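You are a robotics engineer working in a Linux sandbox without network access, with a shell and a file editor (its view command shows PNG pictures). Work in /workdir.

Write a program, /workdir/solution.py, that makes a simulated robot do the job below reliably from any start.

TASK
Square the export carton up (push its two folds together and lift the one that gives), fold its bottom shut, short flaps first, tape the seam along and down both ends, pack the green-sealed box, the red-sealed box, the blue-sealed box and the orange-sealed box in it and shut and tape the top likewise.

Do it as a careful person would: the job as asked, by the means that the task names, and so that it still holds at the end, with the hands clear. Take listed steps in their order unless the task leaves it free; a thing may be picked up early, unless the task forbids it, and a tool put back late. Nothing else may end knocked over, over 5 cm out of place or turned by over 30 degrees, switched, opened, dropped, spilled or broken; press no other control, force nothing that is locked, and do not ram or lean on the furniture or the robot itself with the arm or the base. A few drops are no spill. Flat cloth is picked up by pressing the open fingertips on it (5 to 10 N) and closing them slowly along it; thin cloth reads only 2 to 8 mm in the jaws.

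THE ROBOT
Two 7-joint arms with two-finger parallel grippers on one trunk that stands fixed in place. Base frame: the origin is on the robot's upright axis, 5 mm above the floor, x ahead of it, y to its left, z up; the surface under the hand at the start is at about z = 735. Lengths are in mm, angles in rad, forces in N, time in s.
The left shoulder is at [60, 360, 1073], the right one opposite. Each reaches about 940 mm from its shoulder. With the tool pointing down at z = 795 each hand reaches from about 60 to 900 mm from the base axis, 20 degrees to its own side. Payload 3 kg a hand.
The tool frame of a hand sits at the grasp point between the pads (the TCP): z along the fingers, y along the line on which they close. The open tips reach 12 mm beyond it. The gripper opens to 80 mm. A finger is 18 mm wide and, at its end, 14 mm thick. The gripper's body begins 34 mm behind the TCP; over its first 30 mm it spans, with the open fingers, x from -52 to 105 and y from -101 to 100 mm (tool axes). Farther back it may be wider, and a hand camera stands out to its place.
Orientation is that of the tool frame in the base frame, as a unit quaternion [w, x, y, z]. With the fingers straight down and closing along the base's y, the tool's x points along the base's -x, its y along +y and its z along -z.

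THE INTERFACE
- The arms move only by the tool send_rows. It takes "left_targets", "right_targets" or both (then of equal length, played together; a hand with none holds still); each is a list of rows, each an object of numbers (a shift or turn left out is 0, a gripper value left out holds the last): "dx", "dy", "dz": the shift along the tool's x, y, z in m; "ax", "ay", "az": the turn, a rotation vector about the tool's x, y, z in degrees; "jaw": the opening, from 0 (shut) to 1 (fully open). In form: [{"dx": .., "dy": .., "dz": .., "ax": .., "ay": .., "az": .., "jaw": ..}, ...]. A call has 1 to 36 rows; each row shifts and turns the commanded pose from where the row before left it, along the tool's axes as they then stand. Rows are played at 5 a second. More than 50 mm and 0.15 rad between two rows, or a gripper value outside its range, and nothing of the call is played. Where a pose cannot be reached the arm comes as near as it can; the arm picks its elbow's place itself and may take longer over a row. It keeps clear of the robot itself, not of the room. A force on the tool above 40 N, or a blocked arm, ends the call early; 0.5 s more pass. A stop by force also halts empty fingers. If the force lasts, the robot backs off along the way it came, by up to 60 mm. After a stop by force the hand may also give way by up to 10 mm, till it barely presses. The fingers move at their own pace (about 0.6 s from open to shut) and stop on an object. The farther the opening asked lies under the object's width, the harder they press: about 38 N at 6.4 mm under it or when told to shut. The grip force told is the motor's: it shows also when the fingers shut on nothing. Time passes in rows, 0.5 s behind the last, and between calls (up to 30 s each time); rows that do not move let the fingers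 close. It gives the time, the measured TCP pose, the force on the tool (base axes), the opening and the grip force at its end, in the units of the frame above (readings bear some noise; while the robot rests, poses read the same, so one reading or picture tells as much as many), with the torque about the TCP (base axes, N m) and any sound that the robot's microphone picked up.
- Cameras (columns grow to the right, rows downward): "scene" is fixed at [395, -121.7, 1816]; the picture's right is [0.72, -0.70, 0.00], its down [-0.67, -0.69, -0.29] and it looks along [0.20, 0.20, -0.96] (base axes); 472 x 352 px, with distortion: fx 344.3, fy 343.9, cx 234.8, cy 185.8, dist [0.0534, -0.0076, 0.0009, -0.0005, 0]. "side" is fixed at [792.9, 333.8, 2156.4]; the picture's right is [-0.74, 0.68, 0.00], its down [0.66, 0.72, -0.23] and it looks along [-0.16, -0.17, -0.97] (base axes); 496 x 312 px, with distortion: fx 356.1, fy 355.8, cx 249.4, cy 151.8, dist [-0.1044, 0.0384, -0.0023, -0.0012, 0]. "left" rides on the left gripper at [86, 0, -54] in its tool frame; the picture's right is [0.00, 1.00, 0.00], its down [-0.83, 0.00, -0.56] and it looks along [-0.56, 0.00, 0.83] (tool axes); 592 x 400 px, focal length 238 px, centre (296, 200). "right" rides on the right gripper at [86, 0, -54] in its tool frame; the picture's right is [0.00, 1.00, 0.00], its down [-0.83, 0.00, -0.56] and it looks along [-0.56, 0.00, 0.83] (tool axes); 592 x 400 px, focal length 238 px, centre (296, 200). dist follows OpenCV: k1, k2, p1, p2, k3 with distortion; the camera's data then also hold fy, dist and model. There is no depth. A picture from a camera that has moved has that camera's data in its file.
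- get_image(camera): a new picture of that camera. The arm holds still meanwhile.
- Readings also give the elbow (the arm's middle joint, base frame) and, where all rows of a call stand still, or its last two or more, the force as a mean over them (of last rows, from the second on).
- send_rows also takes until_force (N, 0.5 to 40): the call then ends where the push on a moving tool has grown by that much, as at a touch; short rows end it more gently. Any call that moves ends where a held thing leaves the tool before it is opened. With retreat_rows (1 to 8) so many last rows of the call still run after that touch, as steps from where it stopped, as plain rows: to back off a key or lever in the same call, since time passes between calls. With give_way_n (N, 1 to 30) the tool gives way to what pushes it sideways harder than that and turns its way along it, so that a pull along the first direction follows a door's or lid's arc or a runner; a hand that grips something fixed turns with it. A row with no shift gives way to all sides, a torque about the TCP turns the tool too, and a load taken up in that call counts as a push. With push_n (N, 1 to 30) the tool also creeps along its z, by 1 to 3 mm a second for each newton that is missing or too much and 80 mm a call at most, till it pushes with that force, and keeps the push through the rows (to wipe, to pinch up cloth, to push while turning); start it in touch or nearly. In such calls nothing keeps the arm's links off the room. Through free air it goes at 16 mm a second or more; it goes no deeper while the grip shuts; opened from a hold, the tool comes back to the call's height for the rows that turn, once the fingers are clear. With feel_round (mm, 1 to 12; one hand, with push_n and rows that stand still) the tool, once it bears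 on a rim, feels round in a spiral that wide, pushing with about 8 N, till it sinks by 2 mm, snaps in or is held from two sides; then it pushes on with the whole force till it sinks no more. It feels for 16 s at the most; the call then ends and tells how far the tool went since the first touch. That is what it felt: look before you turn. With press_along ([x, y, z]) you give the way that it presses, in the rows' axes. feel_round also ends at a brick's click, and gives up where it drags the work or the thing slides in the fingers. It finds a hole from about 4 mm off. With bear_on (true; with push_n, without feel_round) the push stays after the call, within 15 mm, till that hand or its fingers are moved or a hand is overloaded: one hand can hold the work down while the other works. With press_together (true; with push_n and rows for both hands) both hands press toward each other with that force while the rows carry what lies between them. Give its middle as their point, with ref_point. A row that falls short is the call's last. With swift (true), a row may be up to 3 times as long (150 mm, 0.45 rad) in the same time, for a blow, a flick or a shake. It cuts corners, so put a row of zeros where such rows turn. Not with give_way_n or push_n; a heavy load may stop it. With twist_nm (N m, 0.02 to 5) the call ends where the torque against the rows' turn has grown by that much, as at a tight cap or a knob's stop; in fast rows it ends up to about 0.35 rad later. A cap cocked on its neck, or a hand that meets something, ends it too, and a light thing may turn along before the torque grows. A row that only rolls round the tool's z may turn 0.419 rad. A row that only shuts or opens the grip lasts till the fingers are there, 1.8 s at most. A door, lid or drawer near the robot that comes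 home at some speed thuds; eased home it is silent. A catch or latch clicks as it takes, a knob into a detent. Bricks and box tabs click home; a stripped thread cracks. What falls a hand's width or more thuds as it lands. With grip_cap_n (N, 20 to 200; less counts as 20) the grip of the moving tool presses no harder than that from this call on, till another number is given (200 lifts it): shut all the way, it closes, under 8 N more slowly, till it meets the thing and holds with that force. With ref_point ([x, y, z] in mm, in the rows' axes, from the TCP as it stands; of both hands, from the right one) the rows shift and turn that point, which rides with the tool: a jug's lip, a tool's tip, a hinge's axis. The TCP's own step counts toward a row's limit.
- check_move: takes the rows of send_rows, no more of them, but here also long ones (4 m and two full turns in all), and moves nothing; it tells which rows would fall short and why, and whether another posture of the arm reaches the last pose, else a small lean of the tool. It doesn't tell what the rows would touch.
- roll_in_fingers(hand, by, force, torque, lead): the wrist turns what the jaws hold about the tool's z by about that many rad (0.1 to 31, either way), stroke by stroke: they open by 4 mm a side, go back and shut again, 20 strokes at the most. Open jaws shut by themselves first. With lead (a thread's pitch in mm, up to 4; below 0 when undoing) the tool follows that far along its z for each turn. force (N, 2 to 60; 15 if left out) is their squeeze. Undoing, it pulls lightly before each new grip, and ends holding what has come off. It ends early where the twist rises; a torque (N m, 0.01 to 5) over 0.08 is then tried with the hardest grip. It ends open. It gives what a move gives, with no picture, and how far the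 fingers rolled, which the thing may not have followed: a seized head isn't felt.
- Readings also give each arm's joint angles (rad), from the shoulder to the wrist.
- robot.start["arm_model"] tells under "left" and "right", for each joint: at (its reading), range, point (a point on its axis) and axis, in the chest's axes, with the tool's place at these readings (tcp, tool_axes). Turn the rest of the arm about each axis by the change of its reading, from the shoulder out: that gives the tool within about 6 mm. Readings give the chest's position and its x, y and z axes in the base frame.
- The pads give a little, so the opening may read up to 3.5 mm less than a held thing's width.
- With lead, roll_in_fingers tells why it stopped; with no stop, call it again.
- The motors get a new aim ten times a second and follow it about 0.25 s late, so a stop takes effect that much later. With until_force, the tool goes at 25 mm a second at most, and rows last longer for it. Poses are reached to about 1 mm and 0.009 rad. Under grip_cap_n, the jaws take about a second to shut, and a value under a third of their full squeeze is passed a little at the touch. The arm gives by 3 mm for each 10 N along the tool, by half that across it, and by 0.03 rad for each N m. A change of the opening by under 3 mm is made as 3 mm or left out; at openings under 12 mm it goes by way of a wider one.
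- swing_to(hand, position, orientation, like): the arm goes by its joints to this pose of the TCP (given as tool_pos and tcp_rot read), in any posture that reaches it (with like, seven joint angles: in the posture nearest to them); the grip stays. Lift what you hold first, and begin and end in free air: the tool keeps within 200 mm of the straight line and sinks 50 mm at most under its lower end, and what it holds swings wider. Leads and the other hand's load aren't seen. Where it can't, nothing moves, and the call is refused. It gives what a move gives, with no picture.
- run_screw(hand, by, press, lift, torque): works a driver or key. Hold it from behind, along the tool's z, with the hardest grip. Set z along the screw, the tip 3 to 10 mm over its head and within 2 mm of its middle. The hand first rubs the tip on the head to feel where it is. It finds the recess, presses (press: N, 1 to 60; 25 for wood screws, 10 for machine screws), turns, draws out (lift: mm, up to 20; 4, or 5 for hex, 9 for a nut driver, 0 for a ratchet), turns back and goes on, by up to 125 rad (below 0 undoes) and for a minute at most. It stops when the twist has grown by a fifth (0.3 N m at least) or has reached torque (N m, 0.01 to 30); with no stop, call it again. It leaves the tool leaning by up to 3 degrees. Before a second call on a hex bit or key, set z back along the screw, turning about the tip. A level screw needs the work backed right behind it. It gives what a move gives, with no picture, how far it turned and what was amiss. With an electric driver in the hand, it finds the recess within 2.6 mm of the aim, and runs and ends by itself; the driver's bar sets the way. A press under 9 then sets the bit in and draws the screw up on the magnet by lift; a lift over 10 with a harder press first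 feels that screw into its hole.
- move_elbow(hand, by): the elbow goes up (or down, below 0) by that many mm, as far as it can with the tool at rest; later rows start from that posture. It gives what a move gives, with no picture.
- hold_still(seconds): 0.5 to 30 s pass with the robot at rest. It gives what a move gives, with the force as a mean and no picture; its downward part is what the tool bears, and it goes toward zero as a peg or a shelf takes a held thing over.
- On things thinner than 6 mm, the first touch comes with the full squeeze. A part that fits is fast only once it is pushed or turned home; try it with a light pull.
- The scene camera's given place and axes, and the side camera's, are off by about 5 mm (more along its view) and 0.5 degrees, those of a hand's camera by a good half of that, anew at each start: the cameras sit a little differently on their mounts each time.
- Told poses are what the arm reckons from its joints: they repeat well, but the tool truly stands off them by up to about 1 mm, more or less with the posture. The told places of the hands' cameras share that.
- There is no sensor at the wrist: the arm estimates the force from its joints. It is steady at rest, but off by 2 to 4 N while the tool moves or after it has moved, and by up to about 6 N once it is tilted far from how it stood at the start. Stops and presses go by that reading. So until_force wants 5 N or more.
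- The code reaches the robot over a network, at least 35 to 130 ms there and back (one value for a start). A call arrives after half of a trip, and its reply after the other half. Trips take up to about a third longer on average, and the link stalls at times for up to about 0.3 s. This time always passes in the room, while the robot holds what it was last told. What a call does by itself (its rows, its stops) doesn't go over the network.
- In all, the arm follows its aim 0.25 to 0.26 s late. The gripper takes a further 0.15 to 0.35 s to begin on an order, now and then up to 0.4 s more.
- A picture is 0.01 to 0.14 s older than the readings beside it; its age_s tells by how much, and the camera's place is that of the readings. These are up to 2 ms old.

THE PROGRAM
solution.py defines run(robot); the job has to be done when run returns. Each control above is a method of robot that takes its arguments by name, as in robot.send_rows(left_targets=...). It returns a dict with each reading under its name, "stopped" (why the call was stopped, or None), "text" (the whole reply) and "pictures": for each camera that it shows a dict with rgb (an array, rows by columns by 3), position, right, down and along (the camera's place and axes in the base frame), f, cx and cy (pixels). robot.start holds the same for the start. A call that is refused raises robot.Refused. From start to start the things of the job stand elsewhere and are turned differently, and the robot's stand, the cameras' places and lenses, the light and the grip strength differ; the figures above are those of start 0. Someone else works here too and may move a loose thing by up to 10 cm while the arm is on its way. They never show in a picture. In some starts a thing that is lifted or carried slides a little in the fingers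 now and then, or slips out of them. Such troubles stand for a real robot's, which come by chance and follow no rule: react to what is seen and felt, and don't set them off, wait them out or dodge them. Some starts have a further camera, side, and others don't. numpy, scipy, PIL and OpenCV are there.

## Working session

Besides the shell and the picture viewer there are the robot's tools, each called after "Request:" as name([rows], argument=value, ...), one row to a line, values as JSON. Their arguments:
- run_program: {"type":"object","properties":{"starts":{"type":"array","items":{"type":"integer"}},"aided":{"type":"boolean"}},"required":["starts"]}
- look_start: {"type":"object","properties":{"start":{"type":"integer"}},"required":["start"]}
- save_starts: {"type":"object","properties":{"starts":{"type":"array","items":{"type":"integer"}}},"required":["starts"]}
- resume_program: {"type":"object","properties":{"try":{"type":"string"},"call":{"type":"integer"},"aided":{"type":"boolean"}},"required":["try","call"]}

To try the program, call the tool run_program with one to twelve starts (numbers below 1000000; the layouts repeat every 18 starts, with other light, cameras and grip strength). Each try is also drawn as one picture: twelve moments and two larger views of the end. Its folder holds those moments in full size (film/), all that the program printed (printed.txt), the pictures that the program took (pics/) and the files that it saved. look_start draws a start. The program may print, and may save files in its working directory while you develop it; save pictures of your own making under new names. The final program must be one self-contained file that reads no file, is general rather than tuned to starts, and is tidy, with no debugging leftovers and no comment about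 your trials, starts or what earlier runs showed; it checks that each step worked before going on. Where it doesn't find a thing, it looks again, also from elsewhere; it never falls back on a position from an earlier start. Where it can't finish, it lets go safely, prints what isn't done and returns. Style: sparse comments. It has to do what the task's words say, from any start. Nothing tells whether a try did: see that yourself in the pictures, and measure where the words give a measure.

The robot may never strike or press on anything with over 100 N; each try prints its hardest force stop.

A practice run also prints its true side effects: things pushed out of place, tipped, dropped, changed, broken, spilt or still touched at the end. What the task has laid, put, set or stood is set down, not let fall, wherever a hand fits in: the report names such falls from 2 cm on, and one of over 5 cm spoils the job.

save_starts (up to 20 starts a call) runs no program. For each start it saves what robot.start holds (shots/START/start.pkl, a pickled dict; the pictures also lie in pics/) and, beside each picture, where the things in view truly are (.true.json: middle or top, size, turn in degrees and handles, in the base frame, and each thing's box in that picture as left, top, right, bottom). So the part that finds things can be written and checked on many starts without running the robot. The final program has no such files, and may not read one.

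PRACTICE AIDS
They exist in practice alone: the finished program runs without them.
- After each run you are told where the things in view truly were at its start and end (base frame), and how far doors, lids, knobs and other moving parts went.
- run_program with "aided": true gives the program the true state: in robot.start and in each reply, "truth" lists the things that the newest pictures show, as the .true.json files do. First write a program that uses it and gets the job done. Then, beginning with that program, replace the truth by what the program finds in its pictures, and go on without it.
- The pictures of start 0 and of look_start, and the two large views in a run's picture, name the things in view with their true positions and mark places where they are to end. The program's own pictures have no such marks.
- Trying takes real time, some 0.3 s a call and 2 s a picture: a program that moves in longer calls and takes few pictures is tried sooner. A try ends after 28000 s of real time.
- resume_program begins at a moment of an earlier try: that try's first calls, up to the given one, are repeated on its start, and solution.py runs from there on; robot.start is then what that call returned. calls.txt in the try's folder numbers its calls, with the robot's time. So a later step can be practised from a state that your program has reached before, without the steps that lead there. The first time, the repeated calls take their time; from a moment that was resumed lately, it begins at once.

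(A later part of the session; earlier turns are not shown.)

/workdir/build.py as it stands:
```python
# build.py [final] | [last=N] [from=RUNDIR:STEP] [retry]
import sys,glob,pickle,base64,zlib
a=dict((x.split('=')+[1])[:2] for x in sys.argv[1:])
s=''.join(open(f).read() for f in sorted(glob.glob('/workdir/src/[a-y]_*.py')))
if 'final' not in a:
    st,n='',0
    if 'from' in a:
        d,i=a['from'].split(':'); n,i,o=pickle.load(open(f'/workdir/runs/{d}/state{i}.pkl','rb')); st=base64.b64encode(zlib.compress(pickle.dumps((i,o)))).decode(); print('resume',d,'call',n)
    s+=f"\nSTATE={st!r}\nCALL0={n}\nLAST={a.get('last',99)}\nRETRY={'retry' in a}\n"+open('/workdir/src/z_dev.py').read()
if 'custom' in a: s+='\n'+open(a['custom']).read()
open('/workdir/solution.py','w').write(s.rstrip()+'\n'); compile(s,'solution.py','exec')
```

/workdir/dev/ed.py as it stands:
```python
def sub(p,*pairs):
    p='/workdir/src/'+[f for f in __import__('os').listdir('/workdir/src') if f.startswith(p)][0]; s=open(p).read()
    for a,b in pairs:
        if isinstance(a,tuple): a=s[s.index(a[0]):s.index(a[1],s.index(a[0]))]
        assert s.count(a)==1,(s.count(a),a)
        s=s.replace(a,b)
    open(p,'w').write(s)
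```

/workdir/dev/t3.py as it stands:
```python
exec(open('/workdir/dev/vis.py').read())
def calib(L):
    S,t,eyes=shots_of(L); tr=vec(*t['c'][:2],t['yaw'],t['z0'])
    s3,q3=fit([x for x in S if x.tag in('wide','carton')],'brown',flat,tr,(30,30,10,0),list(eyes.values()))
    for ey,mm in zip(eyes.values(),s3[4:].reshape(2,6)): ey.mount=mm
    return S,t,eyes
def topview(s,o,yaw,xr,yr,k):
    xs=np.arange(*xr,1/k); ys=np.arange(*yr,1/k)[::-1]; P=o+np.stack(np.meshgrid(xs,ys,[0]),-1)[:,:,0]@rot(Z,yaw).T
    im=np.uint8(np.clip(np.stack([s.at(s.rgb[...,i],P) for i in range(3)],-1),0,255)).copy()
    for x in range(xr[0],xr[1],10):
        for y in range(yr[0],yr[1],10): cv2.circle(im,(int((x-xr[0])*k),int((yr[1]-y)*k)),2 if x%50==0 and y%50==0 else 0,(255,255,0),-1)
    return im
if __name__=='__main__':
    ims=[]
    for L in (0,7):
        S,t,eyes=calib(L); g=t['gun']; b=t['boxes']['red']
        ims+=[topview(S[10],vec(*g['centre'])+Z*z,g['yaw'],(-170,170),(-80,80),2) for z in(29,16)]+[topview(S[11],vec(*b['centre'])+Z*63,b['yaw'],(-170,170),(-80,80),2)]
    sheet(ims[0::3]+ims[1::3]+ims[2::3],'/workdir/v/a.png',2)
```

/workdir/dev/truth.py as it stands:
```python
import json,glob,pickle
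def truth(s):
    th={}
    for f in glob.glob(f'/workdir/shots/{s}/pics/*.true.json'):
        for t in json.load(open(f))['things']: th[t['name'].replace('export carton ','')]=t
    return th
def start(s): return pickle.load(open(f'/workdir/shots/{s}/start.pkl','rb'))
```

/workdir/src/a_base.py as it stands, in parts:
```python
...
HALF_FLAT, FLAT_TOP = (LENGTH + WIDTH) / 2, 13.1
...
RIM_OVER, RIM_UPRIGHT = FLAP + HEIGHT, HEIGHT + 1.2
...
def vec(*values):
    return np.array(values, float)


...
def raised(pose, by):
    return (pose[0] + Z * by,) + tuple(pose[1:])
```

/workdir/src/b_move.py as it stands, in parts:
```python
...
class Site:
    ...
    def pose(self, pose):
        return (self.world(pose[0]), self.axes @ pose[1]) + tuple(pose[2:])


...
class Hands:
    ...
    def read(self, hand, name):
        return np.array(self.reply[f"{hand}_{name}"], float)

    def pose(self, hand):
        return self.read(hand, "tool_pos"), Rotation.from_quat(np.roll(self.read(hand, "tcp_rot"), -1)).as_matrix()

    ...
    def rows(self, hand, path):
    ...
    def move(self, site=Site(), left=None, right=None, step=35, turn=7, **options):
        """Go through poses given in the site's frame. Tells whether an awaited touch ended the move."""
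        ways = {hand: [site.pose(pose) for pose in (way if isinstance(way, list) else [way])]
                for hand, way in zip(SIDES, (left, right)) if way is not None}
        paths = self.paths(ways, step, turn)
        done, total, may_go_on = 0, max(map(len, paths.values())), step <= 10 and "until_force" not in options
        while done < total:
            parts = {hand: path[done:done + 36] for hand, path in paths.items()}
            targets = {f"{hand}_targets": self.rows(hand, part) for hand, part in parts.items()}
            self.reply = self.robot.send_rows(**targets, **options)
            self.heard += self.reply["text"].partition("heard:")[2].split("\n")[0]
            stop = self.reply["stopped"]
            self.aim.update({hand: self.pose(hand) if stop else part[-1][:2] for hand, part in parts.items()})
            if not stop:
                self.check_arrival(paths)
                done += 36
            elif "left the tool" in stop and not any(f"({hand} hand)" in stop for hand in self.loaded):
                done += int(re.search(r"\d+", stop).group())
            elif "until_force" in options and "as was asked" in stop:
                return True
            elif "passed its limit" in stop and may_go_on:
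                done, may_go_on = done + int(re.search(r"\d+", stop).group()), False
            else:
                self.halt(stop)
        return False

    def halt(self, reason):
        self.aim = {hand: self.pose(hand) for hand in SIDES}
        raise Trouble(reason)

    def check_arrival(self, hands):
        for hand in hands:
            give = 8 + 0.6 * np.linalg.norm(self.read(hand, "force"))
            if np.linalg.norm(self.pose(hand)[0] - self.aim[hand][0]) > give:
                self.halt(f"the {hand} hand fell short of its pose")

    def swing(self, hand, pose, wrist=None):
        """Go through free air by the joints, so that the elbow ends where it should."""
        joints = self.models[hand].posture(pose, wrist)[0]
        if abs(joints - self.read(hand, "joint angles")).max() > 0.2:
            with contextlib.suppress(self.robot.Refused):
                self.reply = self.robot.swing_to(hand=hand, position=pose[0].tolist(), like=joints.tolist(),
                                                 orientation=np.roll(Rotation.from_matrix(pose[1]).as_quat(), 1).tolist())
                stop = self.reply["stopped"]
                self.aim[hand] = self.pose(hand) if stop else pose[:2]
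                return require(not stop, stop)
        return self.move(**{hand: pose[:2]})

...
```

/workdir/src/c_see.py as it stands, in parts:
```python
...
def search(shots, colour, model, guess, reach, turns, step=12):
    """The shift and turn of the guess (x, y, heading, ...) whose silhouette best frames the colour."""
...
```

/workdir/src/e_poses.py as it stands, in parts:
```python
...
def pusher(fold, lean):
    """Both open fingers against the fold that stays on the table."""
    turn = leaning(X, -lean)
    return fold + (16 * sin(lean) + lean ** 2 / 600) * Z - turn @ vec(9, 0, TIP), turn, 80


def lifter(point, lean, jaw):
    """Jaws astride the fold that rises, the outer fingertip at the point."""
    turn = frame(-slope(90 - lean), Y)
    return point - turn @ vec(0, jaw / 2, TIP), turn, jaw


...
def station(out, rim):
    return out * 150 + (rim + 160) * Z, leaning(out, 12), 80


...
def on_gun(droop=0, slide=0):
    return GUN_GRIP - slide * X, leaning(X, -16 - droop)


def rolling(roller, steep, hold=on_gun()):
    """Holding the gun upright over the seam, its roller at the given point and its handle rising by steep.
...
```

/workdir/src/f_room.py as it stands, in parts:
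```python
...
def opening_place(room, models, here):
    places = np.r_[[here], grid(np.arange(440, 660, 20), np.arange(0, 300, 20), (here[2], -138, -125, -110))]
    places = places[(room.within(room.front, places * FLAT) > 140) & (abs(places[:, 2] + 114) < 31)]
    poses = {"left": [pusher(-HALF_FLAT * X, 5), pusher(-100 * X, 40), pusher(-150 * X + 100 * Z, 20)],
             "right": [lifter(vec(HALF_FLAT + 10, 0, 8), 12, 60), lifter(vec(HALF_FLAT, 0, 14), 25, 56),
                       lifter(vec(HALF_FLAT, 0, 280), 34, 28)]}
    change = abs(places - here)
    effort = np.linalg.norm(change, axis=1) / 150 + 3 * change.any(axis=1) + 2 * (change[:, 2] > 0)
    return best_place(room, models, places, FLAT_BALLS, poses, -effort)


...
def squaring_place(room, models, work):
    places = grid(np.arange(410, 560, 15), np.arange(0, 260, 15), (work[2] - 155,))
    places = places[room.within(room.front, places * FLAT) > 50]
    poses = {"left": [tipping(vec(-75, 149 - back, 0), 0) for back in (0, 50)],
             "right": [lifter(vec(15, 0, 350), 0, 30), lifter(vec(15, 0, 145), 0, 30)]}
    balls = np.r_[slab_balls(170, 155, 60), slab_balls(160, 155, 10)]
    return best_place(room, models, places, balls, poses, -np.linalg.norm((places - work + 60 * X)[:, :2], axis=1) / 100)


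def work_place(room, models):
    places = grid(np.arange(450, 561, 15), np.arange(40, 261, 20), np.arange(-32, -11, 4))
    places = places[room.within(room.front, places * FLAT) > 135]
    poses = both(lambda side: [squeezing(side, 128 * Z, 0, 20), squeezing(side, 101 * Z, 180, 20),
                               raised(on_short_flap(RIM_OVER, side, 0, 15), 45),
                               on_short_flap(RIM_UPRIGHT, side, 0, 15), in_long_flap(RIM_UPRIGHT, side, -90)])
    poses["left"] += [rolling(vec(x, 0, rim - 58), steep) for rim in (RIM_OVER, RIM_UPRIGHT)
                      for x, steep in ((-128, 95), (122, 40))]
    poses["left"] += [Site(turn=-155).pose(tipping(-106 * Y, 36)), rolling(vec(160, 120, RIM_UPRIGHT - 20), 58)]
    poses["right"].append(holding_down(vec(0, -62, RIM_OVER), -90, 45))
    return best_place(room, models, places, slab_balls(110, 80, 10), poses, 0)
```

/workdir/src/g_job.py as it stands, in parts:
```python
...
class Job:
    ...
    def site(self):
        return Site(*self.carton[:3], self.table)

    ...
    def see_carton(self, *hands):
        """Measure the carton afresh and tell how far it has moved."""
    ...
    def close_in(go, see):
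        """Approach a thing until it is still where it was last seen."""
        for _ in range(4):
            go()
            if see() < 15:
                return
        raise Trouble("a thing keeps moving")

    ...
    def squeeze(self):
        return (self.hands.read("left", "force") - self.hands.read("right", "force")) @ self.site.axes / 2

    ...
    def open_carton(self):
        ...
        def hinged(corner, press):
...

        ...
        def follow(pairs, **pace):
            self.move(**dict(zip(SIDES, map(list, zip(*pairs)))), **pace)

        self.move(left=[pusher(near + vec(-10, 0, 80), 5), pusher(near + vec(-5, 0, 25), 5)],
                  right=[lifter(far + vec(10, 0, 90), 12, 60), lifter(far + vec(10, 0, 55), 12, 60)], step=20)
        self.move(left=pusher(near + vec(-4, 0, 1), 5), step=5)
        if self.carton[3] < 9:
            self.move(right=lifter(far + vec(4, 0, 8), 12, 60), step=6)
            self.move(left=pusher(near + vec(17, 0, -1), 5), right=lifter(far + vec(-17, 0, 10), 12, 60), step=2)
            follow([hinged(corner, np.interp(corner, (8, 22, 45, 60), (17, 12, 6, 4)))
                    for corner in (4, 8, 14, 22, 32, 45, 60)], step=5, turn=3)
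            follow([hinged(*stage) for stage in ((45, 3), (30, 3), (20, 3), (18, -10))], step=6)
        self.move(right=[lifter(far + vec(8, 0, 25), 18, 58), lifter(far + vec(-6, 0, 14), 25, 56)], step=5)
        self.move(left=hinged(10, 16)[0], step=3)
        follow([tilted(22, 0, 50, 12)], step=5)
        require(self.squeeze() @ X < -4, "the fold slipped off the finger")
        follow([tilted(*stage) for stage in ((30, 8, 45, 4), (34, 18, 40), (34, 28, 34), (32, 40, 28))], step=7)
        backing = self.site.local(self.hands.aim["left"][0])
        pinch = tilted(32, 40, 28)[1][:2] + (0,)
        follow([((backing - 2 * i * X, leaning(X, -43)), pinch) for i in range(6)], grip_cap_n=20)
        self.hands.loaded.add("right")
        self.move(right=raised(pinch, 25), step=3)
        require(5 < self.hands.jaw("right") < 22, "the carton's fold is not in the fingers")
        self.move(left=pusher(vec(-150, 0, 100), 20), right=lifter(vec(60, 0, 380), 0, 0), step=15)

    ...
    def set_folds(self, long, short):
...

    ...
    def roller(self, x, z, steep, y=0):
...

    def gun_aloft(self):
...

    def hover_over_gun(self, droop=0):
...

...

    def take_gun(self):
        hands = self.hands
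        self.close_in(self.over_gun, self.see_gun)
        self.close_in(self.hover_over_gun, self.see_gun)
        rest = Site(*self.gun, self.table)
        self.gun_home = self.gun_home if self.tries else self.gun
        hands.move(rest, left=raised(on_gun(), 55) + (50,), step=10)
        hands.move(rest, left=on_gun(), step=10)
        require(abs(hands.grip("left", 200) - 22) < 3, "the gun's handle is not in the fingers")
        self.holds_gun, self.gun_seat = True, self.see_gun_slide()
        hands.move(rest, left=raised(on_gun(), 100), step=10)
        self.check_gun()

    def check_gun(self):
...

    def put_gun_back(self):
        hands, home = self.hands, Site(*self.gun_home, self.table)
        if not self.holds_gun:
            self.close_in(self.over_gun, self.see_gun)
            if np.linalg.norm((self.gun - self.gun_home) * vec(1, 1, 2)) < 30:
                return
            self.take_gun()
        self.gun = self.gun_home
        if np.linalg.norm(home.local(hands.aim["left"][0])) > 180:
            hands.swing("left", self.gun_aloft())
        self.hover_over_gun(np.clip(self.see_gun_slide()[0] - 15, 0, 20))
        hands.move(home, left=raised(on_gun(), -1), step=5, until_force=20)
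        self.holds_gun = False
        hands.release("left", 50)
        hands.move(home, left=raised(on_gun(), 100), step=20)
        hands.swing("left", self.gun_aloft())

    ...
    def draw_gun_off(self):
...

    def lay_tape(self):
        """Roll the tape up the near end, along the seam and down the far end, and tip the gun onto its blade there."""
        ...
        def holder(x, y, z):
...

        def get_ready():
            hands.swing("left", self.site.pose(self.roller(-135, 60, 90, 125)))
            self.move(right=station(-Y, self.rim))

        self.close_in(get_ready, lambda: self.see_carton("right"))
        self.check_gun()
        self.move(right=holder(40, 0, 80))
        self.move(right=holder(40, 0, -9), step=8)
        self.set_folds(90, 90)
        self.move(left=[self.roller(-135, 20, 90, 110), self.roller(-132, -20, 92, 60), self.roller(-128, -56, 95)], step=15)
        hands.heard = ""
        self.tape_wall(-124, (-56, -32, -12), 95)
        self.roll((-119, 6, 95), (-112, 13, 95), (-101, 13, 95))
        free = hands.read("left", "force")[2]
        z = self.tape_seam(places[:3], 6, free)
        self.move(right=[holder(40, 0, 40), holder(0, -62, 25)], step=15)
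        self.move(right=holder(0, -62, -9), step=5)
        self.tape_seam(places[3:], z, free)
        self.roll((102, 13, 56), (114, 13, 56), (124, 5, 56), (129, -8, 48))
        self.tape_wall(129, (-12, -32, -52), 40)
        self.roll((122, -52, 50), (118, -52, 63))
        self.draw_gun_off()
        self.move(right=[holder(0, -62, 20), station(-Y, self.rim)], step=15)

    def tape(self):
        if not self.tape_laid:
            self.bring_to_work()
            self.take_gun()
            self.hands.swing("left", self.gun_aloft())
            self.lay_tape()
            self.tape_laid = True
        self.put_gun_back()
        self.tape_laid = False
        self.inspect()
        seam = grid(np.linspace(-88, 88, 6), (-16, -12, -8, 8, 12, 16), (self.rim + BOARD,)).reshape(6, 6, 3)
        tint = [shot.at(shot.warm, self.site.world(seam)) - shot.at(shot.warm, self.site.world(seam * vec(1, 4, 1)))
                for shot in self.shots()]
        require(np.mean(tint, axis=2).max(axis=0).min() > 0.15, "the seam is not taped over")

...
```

```bash
cd /workdir && grep -E '^  (23[4-9]|24[0-3]) |see_gun' runs/089_start10/log.txt | cut -c1-170; grep -E '^  (45[3-9]|46[0-3]) |see_gun p(8|9)' runs/089_start9/log.txt | cut -c1-170; grep -l 'left the tool' runs/*/log.txt | while read f; do echo $f $(grep 'left the tool' $f | grep -v Trying | cut -c1-60 | head -3); done
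```

```text
* see_gun p9 m1.00 [625.9 582.2  10.9]
* see_gun p10 m0.80 [623.3 581.4  10.9] err [-3.  -1.  -0.1] z28.9
* see_gun p42 m0.75 [623.1 581.4  10.8] err [-3.1 -1.  -0.2] z28.9
* see_gun p43 m0.69 [623.7 583.3  11.4] err [-2.2  0.7  0.4] z28.9
  234 tape_wall l F[1 -2 -6] w21.9 T-1.11 c[0 -2 1] yaw0  in[3 -1 1] gun[124 18 -34] st42 
  235 stick l F[4 -1 -6] w21.9 T-0.99 c[0 -2 1] yaw0  in[2 0 1] gun[123 17 -53] st42 
  236 stick l F[-1 -2 -6] w21.9 T-0.55 c[-2 0 1] yaw1  in[2 0 1] gun[125 17 -51] st41  heard: rip
  237 tape_wall l F[0 -1 -6] w21.9 T-0.69 c[-2 0 1] yaw1  in[3 -1 0] gun[121 17 -53] st41 
  238 lay_tape l F[6 -3 -1] w21.9 T-1.07 c[-2 1 1] yaw2  in[3 -1 1] gun[127 2 -51] st65  heard: snap
  239 draw_gun_off l F[0 -1 -6] w21.9 T-0.43 c[-2 3 1] yaw2  in[3 0 1] gun[122 121 -7] st63 
  240 draw_gun_off l F[0 0 -2] w0.0 T-0.16 c[-2 1 1] yaw2   heard: thud stopped in row 8 (left hand): the held thing left the tool
  241 back_off l F[0 0 -2] w20.1 
  242 back_off r F[-1 2 -4] w79.9 
  243 stations r F[-2 2 -4] w79.9 
* see_gun p50 m0.08 [623.7 583.3  11.4] err [229.7 215.3  11.4] z26.9
* see_gun p55 m0.07 [623.7 583.3  11.4] err [229.7 215.3  11.4] z26.9
* see_gun p58 m0.08 [623.7 583.3  11.4] err [229.7 215.3  11.4] z26.9
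* see_gun p9 m0.98 [691.4 525.2  -8.7]
  453 lay_tape l F[10 -4 -2] w22.1 T-0.68 c[0 -1 1] yaw0  in[1 -1 0] gun[128 0 -50] st65  heard: snap
  454 draw_gun_off l F[1 0 -4] w22.1 T-0.09 c[0 -1 1] yaw0  in[1 -1 0] gun[125 120 -6] st63 
  455 draw_gun_off l F[2 -2 -3] w22.1 T0.07 c[0 -1 1] yaw0  in[1 0 0] gun[2 124 60] st91 
  456 lay_tape r F[0 1 0] w79.8 c[0 -1 1] yaw0  in[1 0 0] gun[1 124 59] st90 
  457 put_gun_back swing l F[1 -2 -3] w22.1 c[0 -1 1] yaw0  in[1 0 0] 
  459 hover_over_gun swing l F[1 3 1] w0.0 c[0 -1 1] yaw0  in[24 -70 -123]  heard: thud stopped (left hand): the held thing left the tool
  460 back_off l F[0 -1 1] w20.0 
  461 back_off l F[0 -1 1] w20.0 r F[1 0 1] w79.8 
  462 over_gun swing l F[0 -1 1] w20.0 
  463 over_gun l F[0 -2 2] w80.1 
* see_gun p82 m0.83 [703.8 443.9  -1.3] err [-0.2 -0.1 -0.3] z29.2
* see_gun p83 m0.67 [703.2 443.3  -0.8] err [-0.8 -0.7  0.2] z29.2
* see_gun p84 m0.72 [703.  443.2  -0.9] err [-1.  -0.9  0.1] z29.2
* see_gun p85 m0.54 [703.2 444.2  -1. ] err [-0.8  0.2 -0. ] z29.2
runs/016_start5/log.txt t 51.9 r e[ 2 3 86] F[-2 -1 5] w41.1 stopped in row 12 (ri
runs/021_start5/log.txt t 53.6 r e[-2 2 0] F[-2 0 2] w30.0 stopped in row 7 (rig
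runs/051_start0/log.txt t 54.5 l e[7 7 2] F[3 1 2] w80.0 | r e[ 1 1 -10] F[ 1 -1
runs/053_start0/log.txt 59 open_carton l F[0 0 1] w80.0 r F[0 0 -1] w27.7 Q[-35 19 67 square_up r F[0 -3 3] w51.1 Q[11 22 44 114 -12 56 -39]
runs/056_start0/log.txt 166 tape l F[1 -1 1] w0.0 T0.22 heard: thud stopped in ro FAILED tape the bottom Slipped('stopped in row 4 (left hand)
runs/059_start0/log.txt 50 open_carton l F[2 -1 3] w79.6 r F[0 0 -1] w27.9 th29 st 58 square_up r F[-1 -1 0] w42.9 th111 stopped in row 14 (r
runs/061_start0/log.txt 153 put_gun_back l F[-1 -2 3] w0.0 c[0 -2 1] pitch-0.0 yaw FAILED tape the bottom Slipped('stopped in row 11 (left hand
runs/063_start0/log.txt 124 lay_tape l F[1 -4 0] w0.0 T0.19 c[-9 -18 1] yaw10 50 5 FAILED tape the bottom Slipped('stopped in row 5 (left hand)
runs/065_start1/log.txt 50 open_carton l F[3 0 2] w79.8 r F[-3 -1 -1] w27.7 th27 s
runs/065_start2/log.txt 50 open_carton l F[0 0 -4] w79.9 r F[-1 1 0] w28.3 Q[-23 3
runs/067_start3/log.txt # 27 [-11 34 16 126 55 41 35] [2 2 2] [552 236 764] [-36 1
runs/068_start3/log.txt # 30 32 [3 3 4] [568 235 763] [0 -2 -3] [519 22 999] 27.9
runs/069_start2/log.txt 74 open_carton l F[0 0 -3] w79.9 r F[-2 1 0] w28.1 th22 st
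runs/069_start3/log.txt 127 open_carton l F[2 1 0] w79.8 r F[2 -1 -3] w28.1 th29 s 135 square_up r F[-1 0 2] w42.4 th111 stopped in row 14 (r 554 lay_tape l F[3 1 1] w0.0 T0.23 c[1 -1 1] yaw-2 53 80 8
runs/069_start4/log.txt 76 open_carton l F[-1 0 2] w80.0 r F[-1 1 0] w27.8 th29 st
runs/073_start3/log.txt 75 open_carton l F[2 2 1] w80.0 r F[1 -1 -3] w25.0 near[-2 83 square_up r F[-1 -1 4] w44.3 th111 stopped in row 14 (r
runs/073_start4/log.txt 76 open_carton l F[1 2 2] w80.0 r F[-2 0 2] w27.9 near[-26
runs/073_start6/log.txt 89 open_carton l F[2 1 1] w80.0 r F[-1 1 1] w28.2 near[-26
runs/073_start7/log.txt 98 open_carton l F[0 0 -2] w79.4 r F[-2 1 -2] w28.1 near[- 106 square_up r F[0 0 2] w55.9 th109 stopped in row 14 (ri
runs/089_start10/log.txt 89 open_carton l F[0 0 0] w80.1 r F[0 2 -2] w27.5 near[-33 240 draw_gun_off l F[0 0 -2] w0.0 T-0.16 c[-2 1 1] yaw2
runs/089_start11/log.txt 125 open_carton l F[0 -3 0] w80.1 r F[-1 1 0] w27.9 near[- 134 square_up r F[-1 0 3] w42.0 th110 stopped in row 14 (r
runs/089_start12/log.txt 90 open_carton l F[0 3 0] w79.9 r F[0 0 3] w27.7 near[-30 99 square_up r F[-1 0 2] w41.9 th111 stopped in row 14 (ri
runs/089_start5/log.txt 75 open_carton l F[3 2 -1] w79.5 r F[-1 1 0] w27.8 near[-2
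runs/089_start8/log.txt 75 open_carton l F[1 1 -2] w79.8 r F[0 -2 -1] w27.6 near[-
runs/089_start9/log.txt 61 open_carton l F[1 2 2] w79.6 r F[1 -1 5] w27.8 near[-25 71 square_up r F[0 0 3] w57.7 th108 stopped in row 14 (rig 459 hover_over_gun swing l F[1 3 1] w0.0 c[0 -1 1] yaw0 i
```

View /workdir/runs/089_start10/film.png

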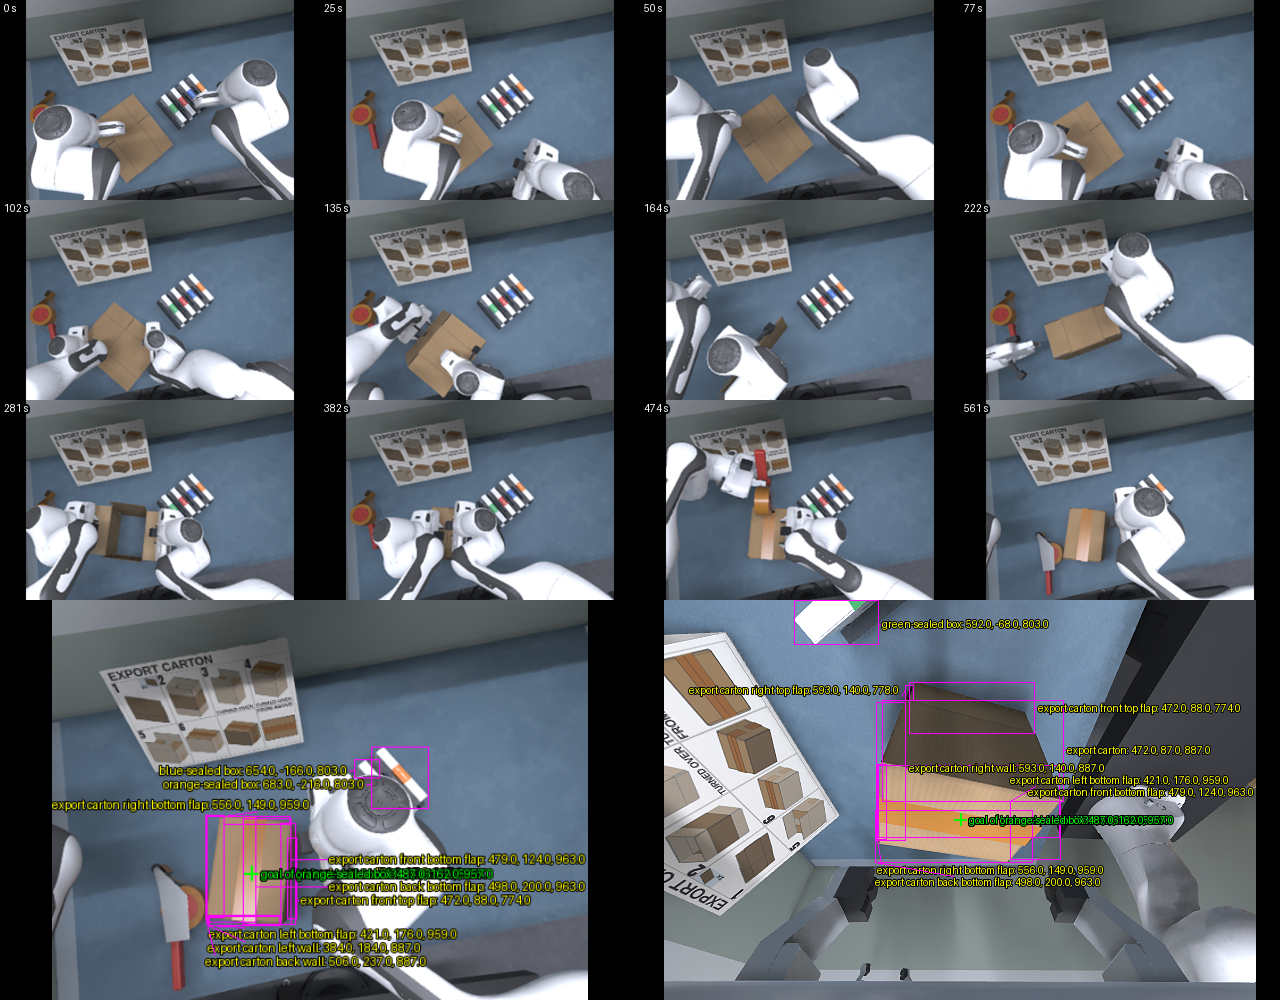

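```bash
cd /workdir && for r in runs/073_start* runs/089_start*; do echo $r $(grep -E 'open_carton l .* r F' $r/log.txt | grep -E 'th[2-4] *($|st)' | awk '{print}' | grep -E 'R\[1[45][0-9] 2[0-9]\]' | head -1 | cut -c18-130); done; grep -n -B1 -A3 'out of reach' runs/089_start8/printed.txt | head
```

```text
runs/073_start3 l F[7 34 1] w80.0 r F[-8 -31 2] w65.7 near[-178 -1 5] far[181 2 8] L[-188 15] R[150 25] th2
runs/073_start4 l F[23 22 0] w80.0 r F[-26 -20 1] w66.7 near[-180 -4 9] far[179 -1 7] L[-190 17] R[148 23] th2
runs/073_start6 l F[26 24 1] w80.0 r F[-25 -23 2] w66.2 near[-178 -3 8] far[180 0 7] L[-188 18] R[150 23] th2
runs/073_start7 l F[26 23 -1] w79.4 r F[-26 -23 0] w63.8 near[-181 -4 6] far[178 1 7] L[-190 17] R[149 23] th2
runs/089_start10 l F[24 25 1] w80.1 r F[-22 -24 1] w64.1 near[-180 -1 7] far[179 0 7] L[-189 17] R[150 23] th2
runs/089_start11 l F[-1 2 0] w80.1 r F[-1 -5 0] w60.3 near[-178 -2 5] far[181 2 8] L[-189 15] R[154 23] th2 stopped in row 11 (lef
runs/089_start12 l F[24 23 0] w79.9 r F[-23 -23 2] w65.3 near[-179 -2 8] far[180 0 6] L[-189 18] R[149 22] th2
runs/089_start5 l F[7 35 0] w79.5 r F[-9 -33 1] w64.4 near[-179 0 6] far[180 5 9] L[-189 15] R[150 25] th2
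runs/089_start8 l F[16 29 0] w79.8 r F[-15 -29 2] w64.2 near[-180 -3 7] far[179 2 7] L[-190 17] R[149 23] th2
runs/089_start9 l F[21 32 2] w79.6 r F[-21 -32 2] w64.2 near[-179 -1 7] far[180 2 7] L[-189 17] R[150 22] th2
```

```bash
cd /workdir && cat > /tmp/e.py <<'EOF'
exec(open('/workdir/dev/ed.py').read())
sub('b',
(('''        paths = self.paths(ways, step, turn)
        done''','''    def halt('''),
'''        may_go_on, falling_short = step <= 10 and "until_force" not in options, 0
        while all(ways.values()):
            paths = self.paths(ways, step, turn)
            targets = {f"{hand}_targets": self.rows(hand, path[:36]) for hand, path in paths.items()}
            self.reply = self.robot.send_rows(**targets, **options)
            self.heard += self.reply["text"].partition("heard:")[2].split("\\n")[0]
            stop, short = self.reply["stopped"], re.search(r"out of reach.*", self.reply["text"])
            cut = stop or short and short.group()
            self.aim.update({hand: self.pose(hand) if cut else path[:36][-1][:2] for hand, path in paths.items()})
            if not stop:
                falling_short += bool(short)
            elif "until_force" in options and "as was asked" in stop:
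                return True
            elif "passed its limit" in stop and may_go_on:
                may_go_on = False
            elif "left the tool" not in stop or any(f"({hand} hand)" in stop for hand in self.loaded):
                self.halt(stop)
            done = int(re.search(r"\\d+", cut).group()) if cut else 36
            for hand, path in paths.items():
                give = (25 if path[done:] else 12) + 0.6 * np.linalg.norm(self.read(hand, "force"))
                if not stop and np.linalg.norm(self.pose(hand)[0] - path[:done][-1][0]) > give:
                    self.halt(f"the {hand} hand fell short of its pose")
                ways[hand] = path[done:]
        return False

'''.replace(', falling_short','').replace('not in options, 0','not in options').replace('''            if not stop:
                falling_short += bool(short)
            elif "until_force" in options and "as was asked" in stop:
                return True
            elif "passed its limit" in stop and may_go_on:
                may_go_on = False
            elif "left the tool" not in stop or any''','''            if "as was asked" in stop:
                return True
            if "passed its limit" in stop and may_go_on:
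                may_go_on = False
            elif stop and "left the tool" not in stop or any''').replace('self.reply["stopped"], re','self.reply["stopped"] or "", re')),
(('''    def check_arrival''','''    def swing('''),''))
sub('g',
(('''            self.move(left=pusher(near + vec(17''','''            follow([hinged(*stage)'''),
'''            press = 13
            for _ in range(2):
                self.move(left=pusher(near + vec(press, 0, -1), 5), right=lifter(far + vec(-press, 0, 10), 12, 60), step=2)
                press = min(press + (self.squeeze() @ X + 33.5) / 3, 19)
            follow([hinged(corner, np.interp(corner, (8, 22, 45, 60), (press, 12, 6, 4)))
                    for corner in (4, 8, 14, 22, 32, 45, 60)], step=5, turn=3)
'''),
('right=lifter(vec(60, 0, 380), 0, 0)','right=lifter(vec(110, 0, 380), 0, 0)'),
(('''        def get_ready():''','''        self.move(left=[self.roller(-135, 20'''),
'''        self.close_in(lambda: self.move(right=station(-Y, self.rim)), lambda: self.see_carton("right"))
        self.move(right=holder(40, 0, 80))
        self.move(right=holder(40, 0, -9), step=8)
        self.set_folds(90, 90)
        self.take_gun()
        hands.swing("left", self.gun_aloft())
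        hands.swing("left", self.site.pose(self.roller(-135, 60, 90, 125)))
        self.check_gun()
'''),
('''        self.draw_gun_off()
        self.move(right=[holder(0, -62, 20), station(-Y, self.rim)], step=15)
''','''        self.tape_laid = True
        self.draw_gun_off()
'''),
('''            self.take_gun()
            self.hands.swing("left", self.gun_aloft())
            self.lay_tape()
            self.tape_laid = True
''','''            self.reach_for_gun()
            self.lay_tape()
'''),
('''    def take_gun(self):
        hands = self.hands
        self.close_in(self.over_gun, self.see_gun)
        self.close_in(self.hover_over_gun, self.see_gun)
''','''    def reach_for_gun(self):
        self.close_in(self.over_gun, self.see_gun)
        self.hover_over_gun()

    def take_gun(self):
        hands = self.hands
        self.close_in(self.hover_over_gun, self.see_gun)
'''),
('''                return
            self.take_gun()''','''                return
            self.take_gun()'''),
('''        hands.move(rest, left=raised(on_gun(), 100), step=10)
        self.check_gun()
''','''        hands.move(rest, left=raised(on_gun(), 100), step=15)
        self.check_gun()
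'''))
sub('f',
('lifter(vec(HALF_FLAT, 0, 280), 34, 28)]','lifter(vec(HALF_FLAT, 0, 280), 34, 28), lifter(vec(110, 0, 380), 0, 0)]'),
('lifter(vec(15, 0, 145), 0, 30)]','lifter(vec(15, 0, 145), 0, 30), lifter(vec(-155, 0, 215), -10, 30)]'),
('for x, steep in ((-128, 95), (122, 40))]','for x, steep in ((-128, 95), (130, 40))]'),
('rolling(vec(x, 0, rim - 58), steep) for','rolling(vec(x, 0, rim - 54), steep, on_gun(10)) for'),
('rolling(vec(160, 120, RIM_UPRIGHT - 20), 58)','rolling(vec(125, 120, RIM_UPRIGHT), 63, on_gun(10))'))
EOF
python3 /tmp/e.py && sed -n '/def move/,/def swing/p' src/b_move.py && python3 dev/t6.py
```

```text
    def move(self, site=Site(), left=None, right=None, step=35, turn=7, **options):
        """Go through poses given in the site's frame. Tells whether an awaited touch ended the move."""
        ways = {hand: [site.pose(pose) for pose in (way if isinstance(way, list) else [way])]
                for hand, way in zip(SIDES, (left, right)) if way is not None}
        may_go_on = step <= 10 and "until_force" not in options
        while all(ways.values()):
            paths = self.paths(ways, step, turn)
            targets = {f"{hand}_targets": self.rows(hand, path[:36]) for hand, path in paths.items()}
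            self.reply = self.robot.send_rows(**targets, **options)
            self.heard += self.reply["text"].partition("heard:")[2].split("\n")[0]
            stop, short = self.reply["stopped"] or "", re.search(r"out of reach.*", self.reply["text"])
            cut = stop or short and short.group()
            self.aim.update({hand: self.pose(hand) if cut else path[:36][-1][:2] for hand, path in paths.items()})
            if "as was asked" in stop:
                return True
            if "passed its limit" in stop and may_go_on:
                may_go_on = False
            elif stop and "left the tool" not in stop or any(f"({hand} hand)" in stop for hand in self.loaded):
                self.halt(stop)
            done = int(re.search(r"\d+", cut).group()) if cut else 36
            for hand, path in paths.items():
                give = (25 if path[done:] else 12) + 0.6 * np.linalg.norm(self.read(hand, "force"))
                if not stop and np.linalg.norm(self.pose(hand)[0] - path[:done][-1][0]) > give:
                    self.halt(f"the {hand} hand fell short of its pose")
                ways[hand] = path[done:]
        return False

    def halt(self, reason):
        self.aim = {hand: self.pose(hand) for hand in SIDES}
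        raise Trouble(reason)

    def swing(self, hand, pose, wrist=None):
0 | [ 600.  180. -119.] 31 c 0 q 29 r 1 0s | [480.  80. -24.] 23 r 1 q 11 l 3 1s | [ 410.  105. -179.] 28 c 0 q 33 l 0 0s
1 | [ 460.  260. -114.] 57 c 0 q 22 r 1 0s | [465. 100. -24.] 27 c 0 q 7 l 3 2s | [ 410.   90. -179.] 28 c 0 q 33 l 0 0s
2 | [640. 160. -86.] 29 l 0 q 18 r 1 0s | [465. 120. -24.] 9 r 1 q 5 l 3 0s | [ 410.  135. -179.] 44 c 0 q 35 l 0 0s
3 | [ 560.  180. -138.] 40 c 0 q 20 r 1 0s | [465.  60. -28.] 48 l 1 q 11 l 3 1s | [ 410.  120. -183.] 37 c 0 q 38 l 0 0s
4 | [ 600.  100. -138.] 28 c 0 q 16 r 1 0s | [450.  40. -28.] 15 l 1 q 11 l 3 0s | [ 410.   45. -183.] 50 c 0 q 36 l 0 0s
5 | [ 560.  200. -100.] 27 l 0 q 19 r 1 0s | [465.  60. -28.] 43 c 0 q 11 l 3 2s | [ 410.  150. -183.] 46 c 0 q 36 r 2 0s
6 | [ 520.  160. -138.] 31 l 0 q 15 r 1 0s | [510.  40. -12.] 45 l 8 q 12 l 7 1s | [ 455.   45. -167.] 57 l 1 q 27 l 1 0s
7 | [ 580.  100. -138.] 19 c 0 q 15 r 1 0s | [450.  40. -32.] 7 l 1 q 7 l 6 0s | [ 410.   60. -187.] 54 c 0 q 40 l 0 0s
8 | [ 600.  240. -116.] 40 l 0 q 34 r 3 0s | [480.  80. -24.] 56 c 0 q 12 l 3 2s | [ 410.  135. -179.] 33 c 0 q 34 l 0 0s
9 | [ 486.  199. -124.] 78 l 1 q 17 r 1 0s | [480.  80. -24.] 42 l 8 q 12 l 3 2s | [ 425.   75. -179.] 56 c 0 q 34 l 0 0s
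10 | [ 620.  160. -125.] 50 c 0 q 37 r 1 0s | [525. 100. -12.] 57 l 1 q 12 l 7 3s | [ 455.   75. -167.] 67 l 1 q 25 r 2 0s
11 | [480. 280. -87.] 38 l 0 q 22 r 1 0s | [495. 180. -16.] 18 r 1 q 6 l 3 2s | [ 410.  165. -171.] 28 c 0 q 12 r 2 0s
12 | [ 480.  240. -138.] 57 c 0 q 34 r 2 0s | [480.  80. -24.] 37 l 8 q 12 l 3 2s | [ 425.   75. -179.] 55 c 0 q 35 l 0 0s
13 | [ 500.  200. -138.] 17 c 0 q 18 r 1 0s | [510. 180. -20.] 14 r 1 q 7 l 3 2s | [ 410.  165. -175.] 40 c 0 q 20 r 2 0s
14 | [ 600.  140. -138.] 38 l 0 q 20 r 1 1s | [450.  40. -28.] 47 l 1 q 11 l 7 1s | [ 410.   45. -183.] 55 c 0 q 36 l 0 0s
15 | [ 634.  157. -138.] 18 c 0 q 24 l 1 0s | [510. 140. -12.] 19 l 1 q 8 l 7 1s | [ 440.   90. -167.] 37 l 1 q 25 l 0 0s
16 | [ 520.  160. -118.] 35 l 0 q 18 r 1 0s | [450.  40. -28.] 40 r 1 q 11 l 7 0s | [ 410.  105. -183.] 50 c 0 q 37 l 0 0s
17 | [ 620.  140. -125.] 42 c 0 q 27 r 1 1s | [465.  60. -28.] 26 r 1 q 11 l 3 1s | [ 410.   45. -183.] 37 c 0 q 36 l 0 0s
```

```bash
cd /workdir && python3 build.py retry
```

```text
(no output)
```

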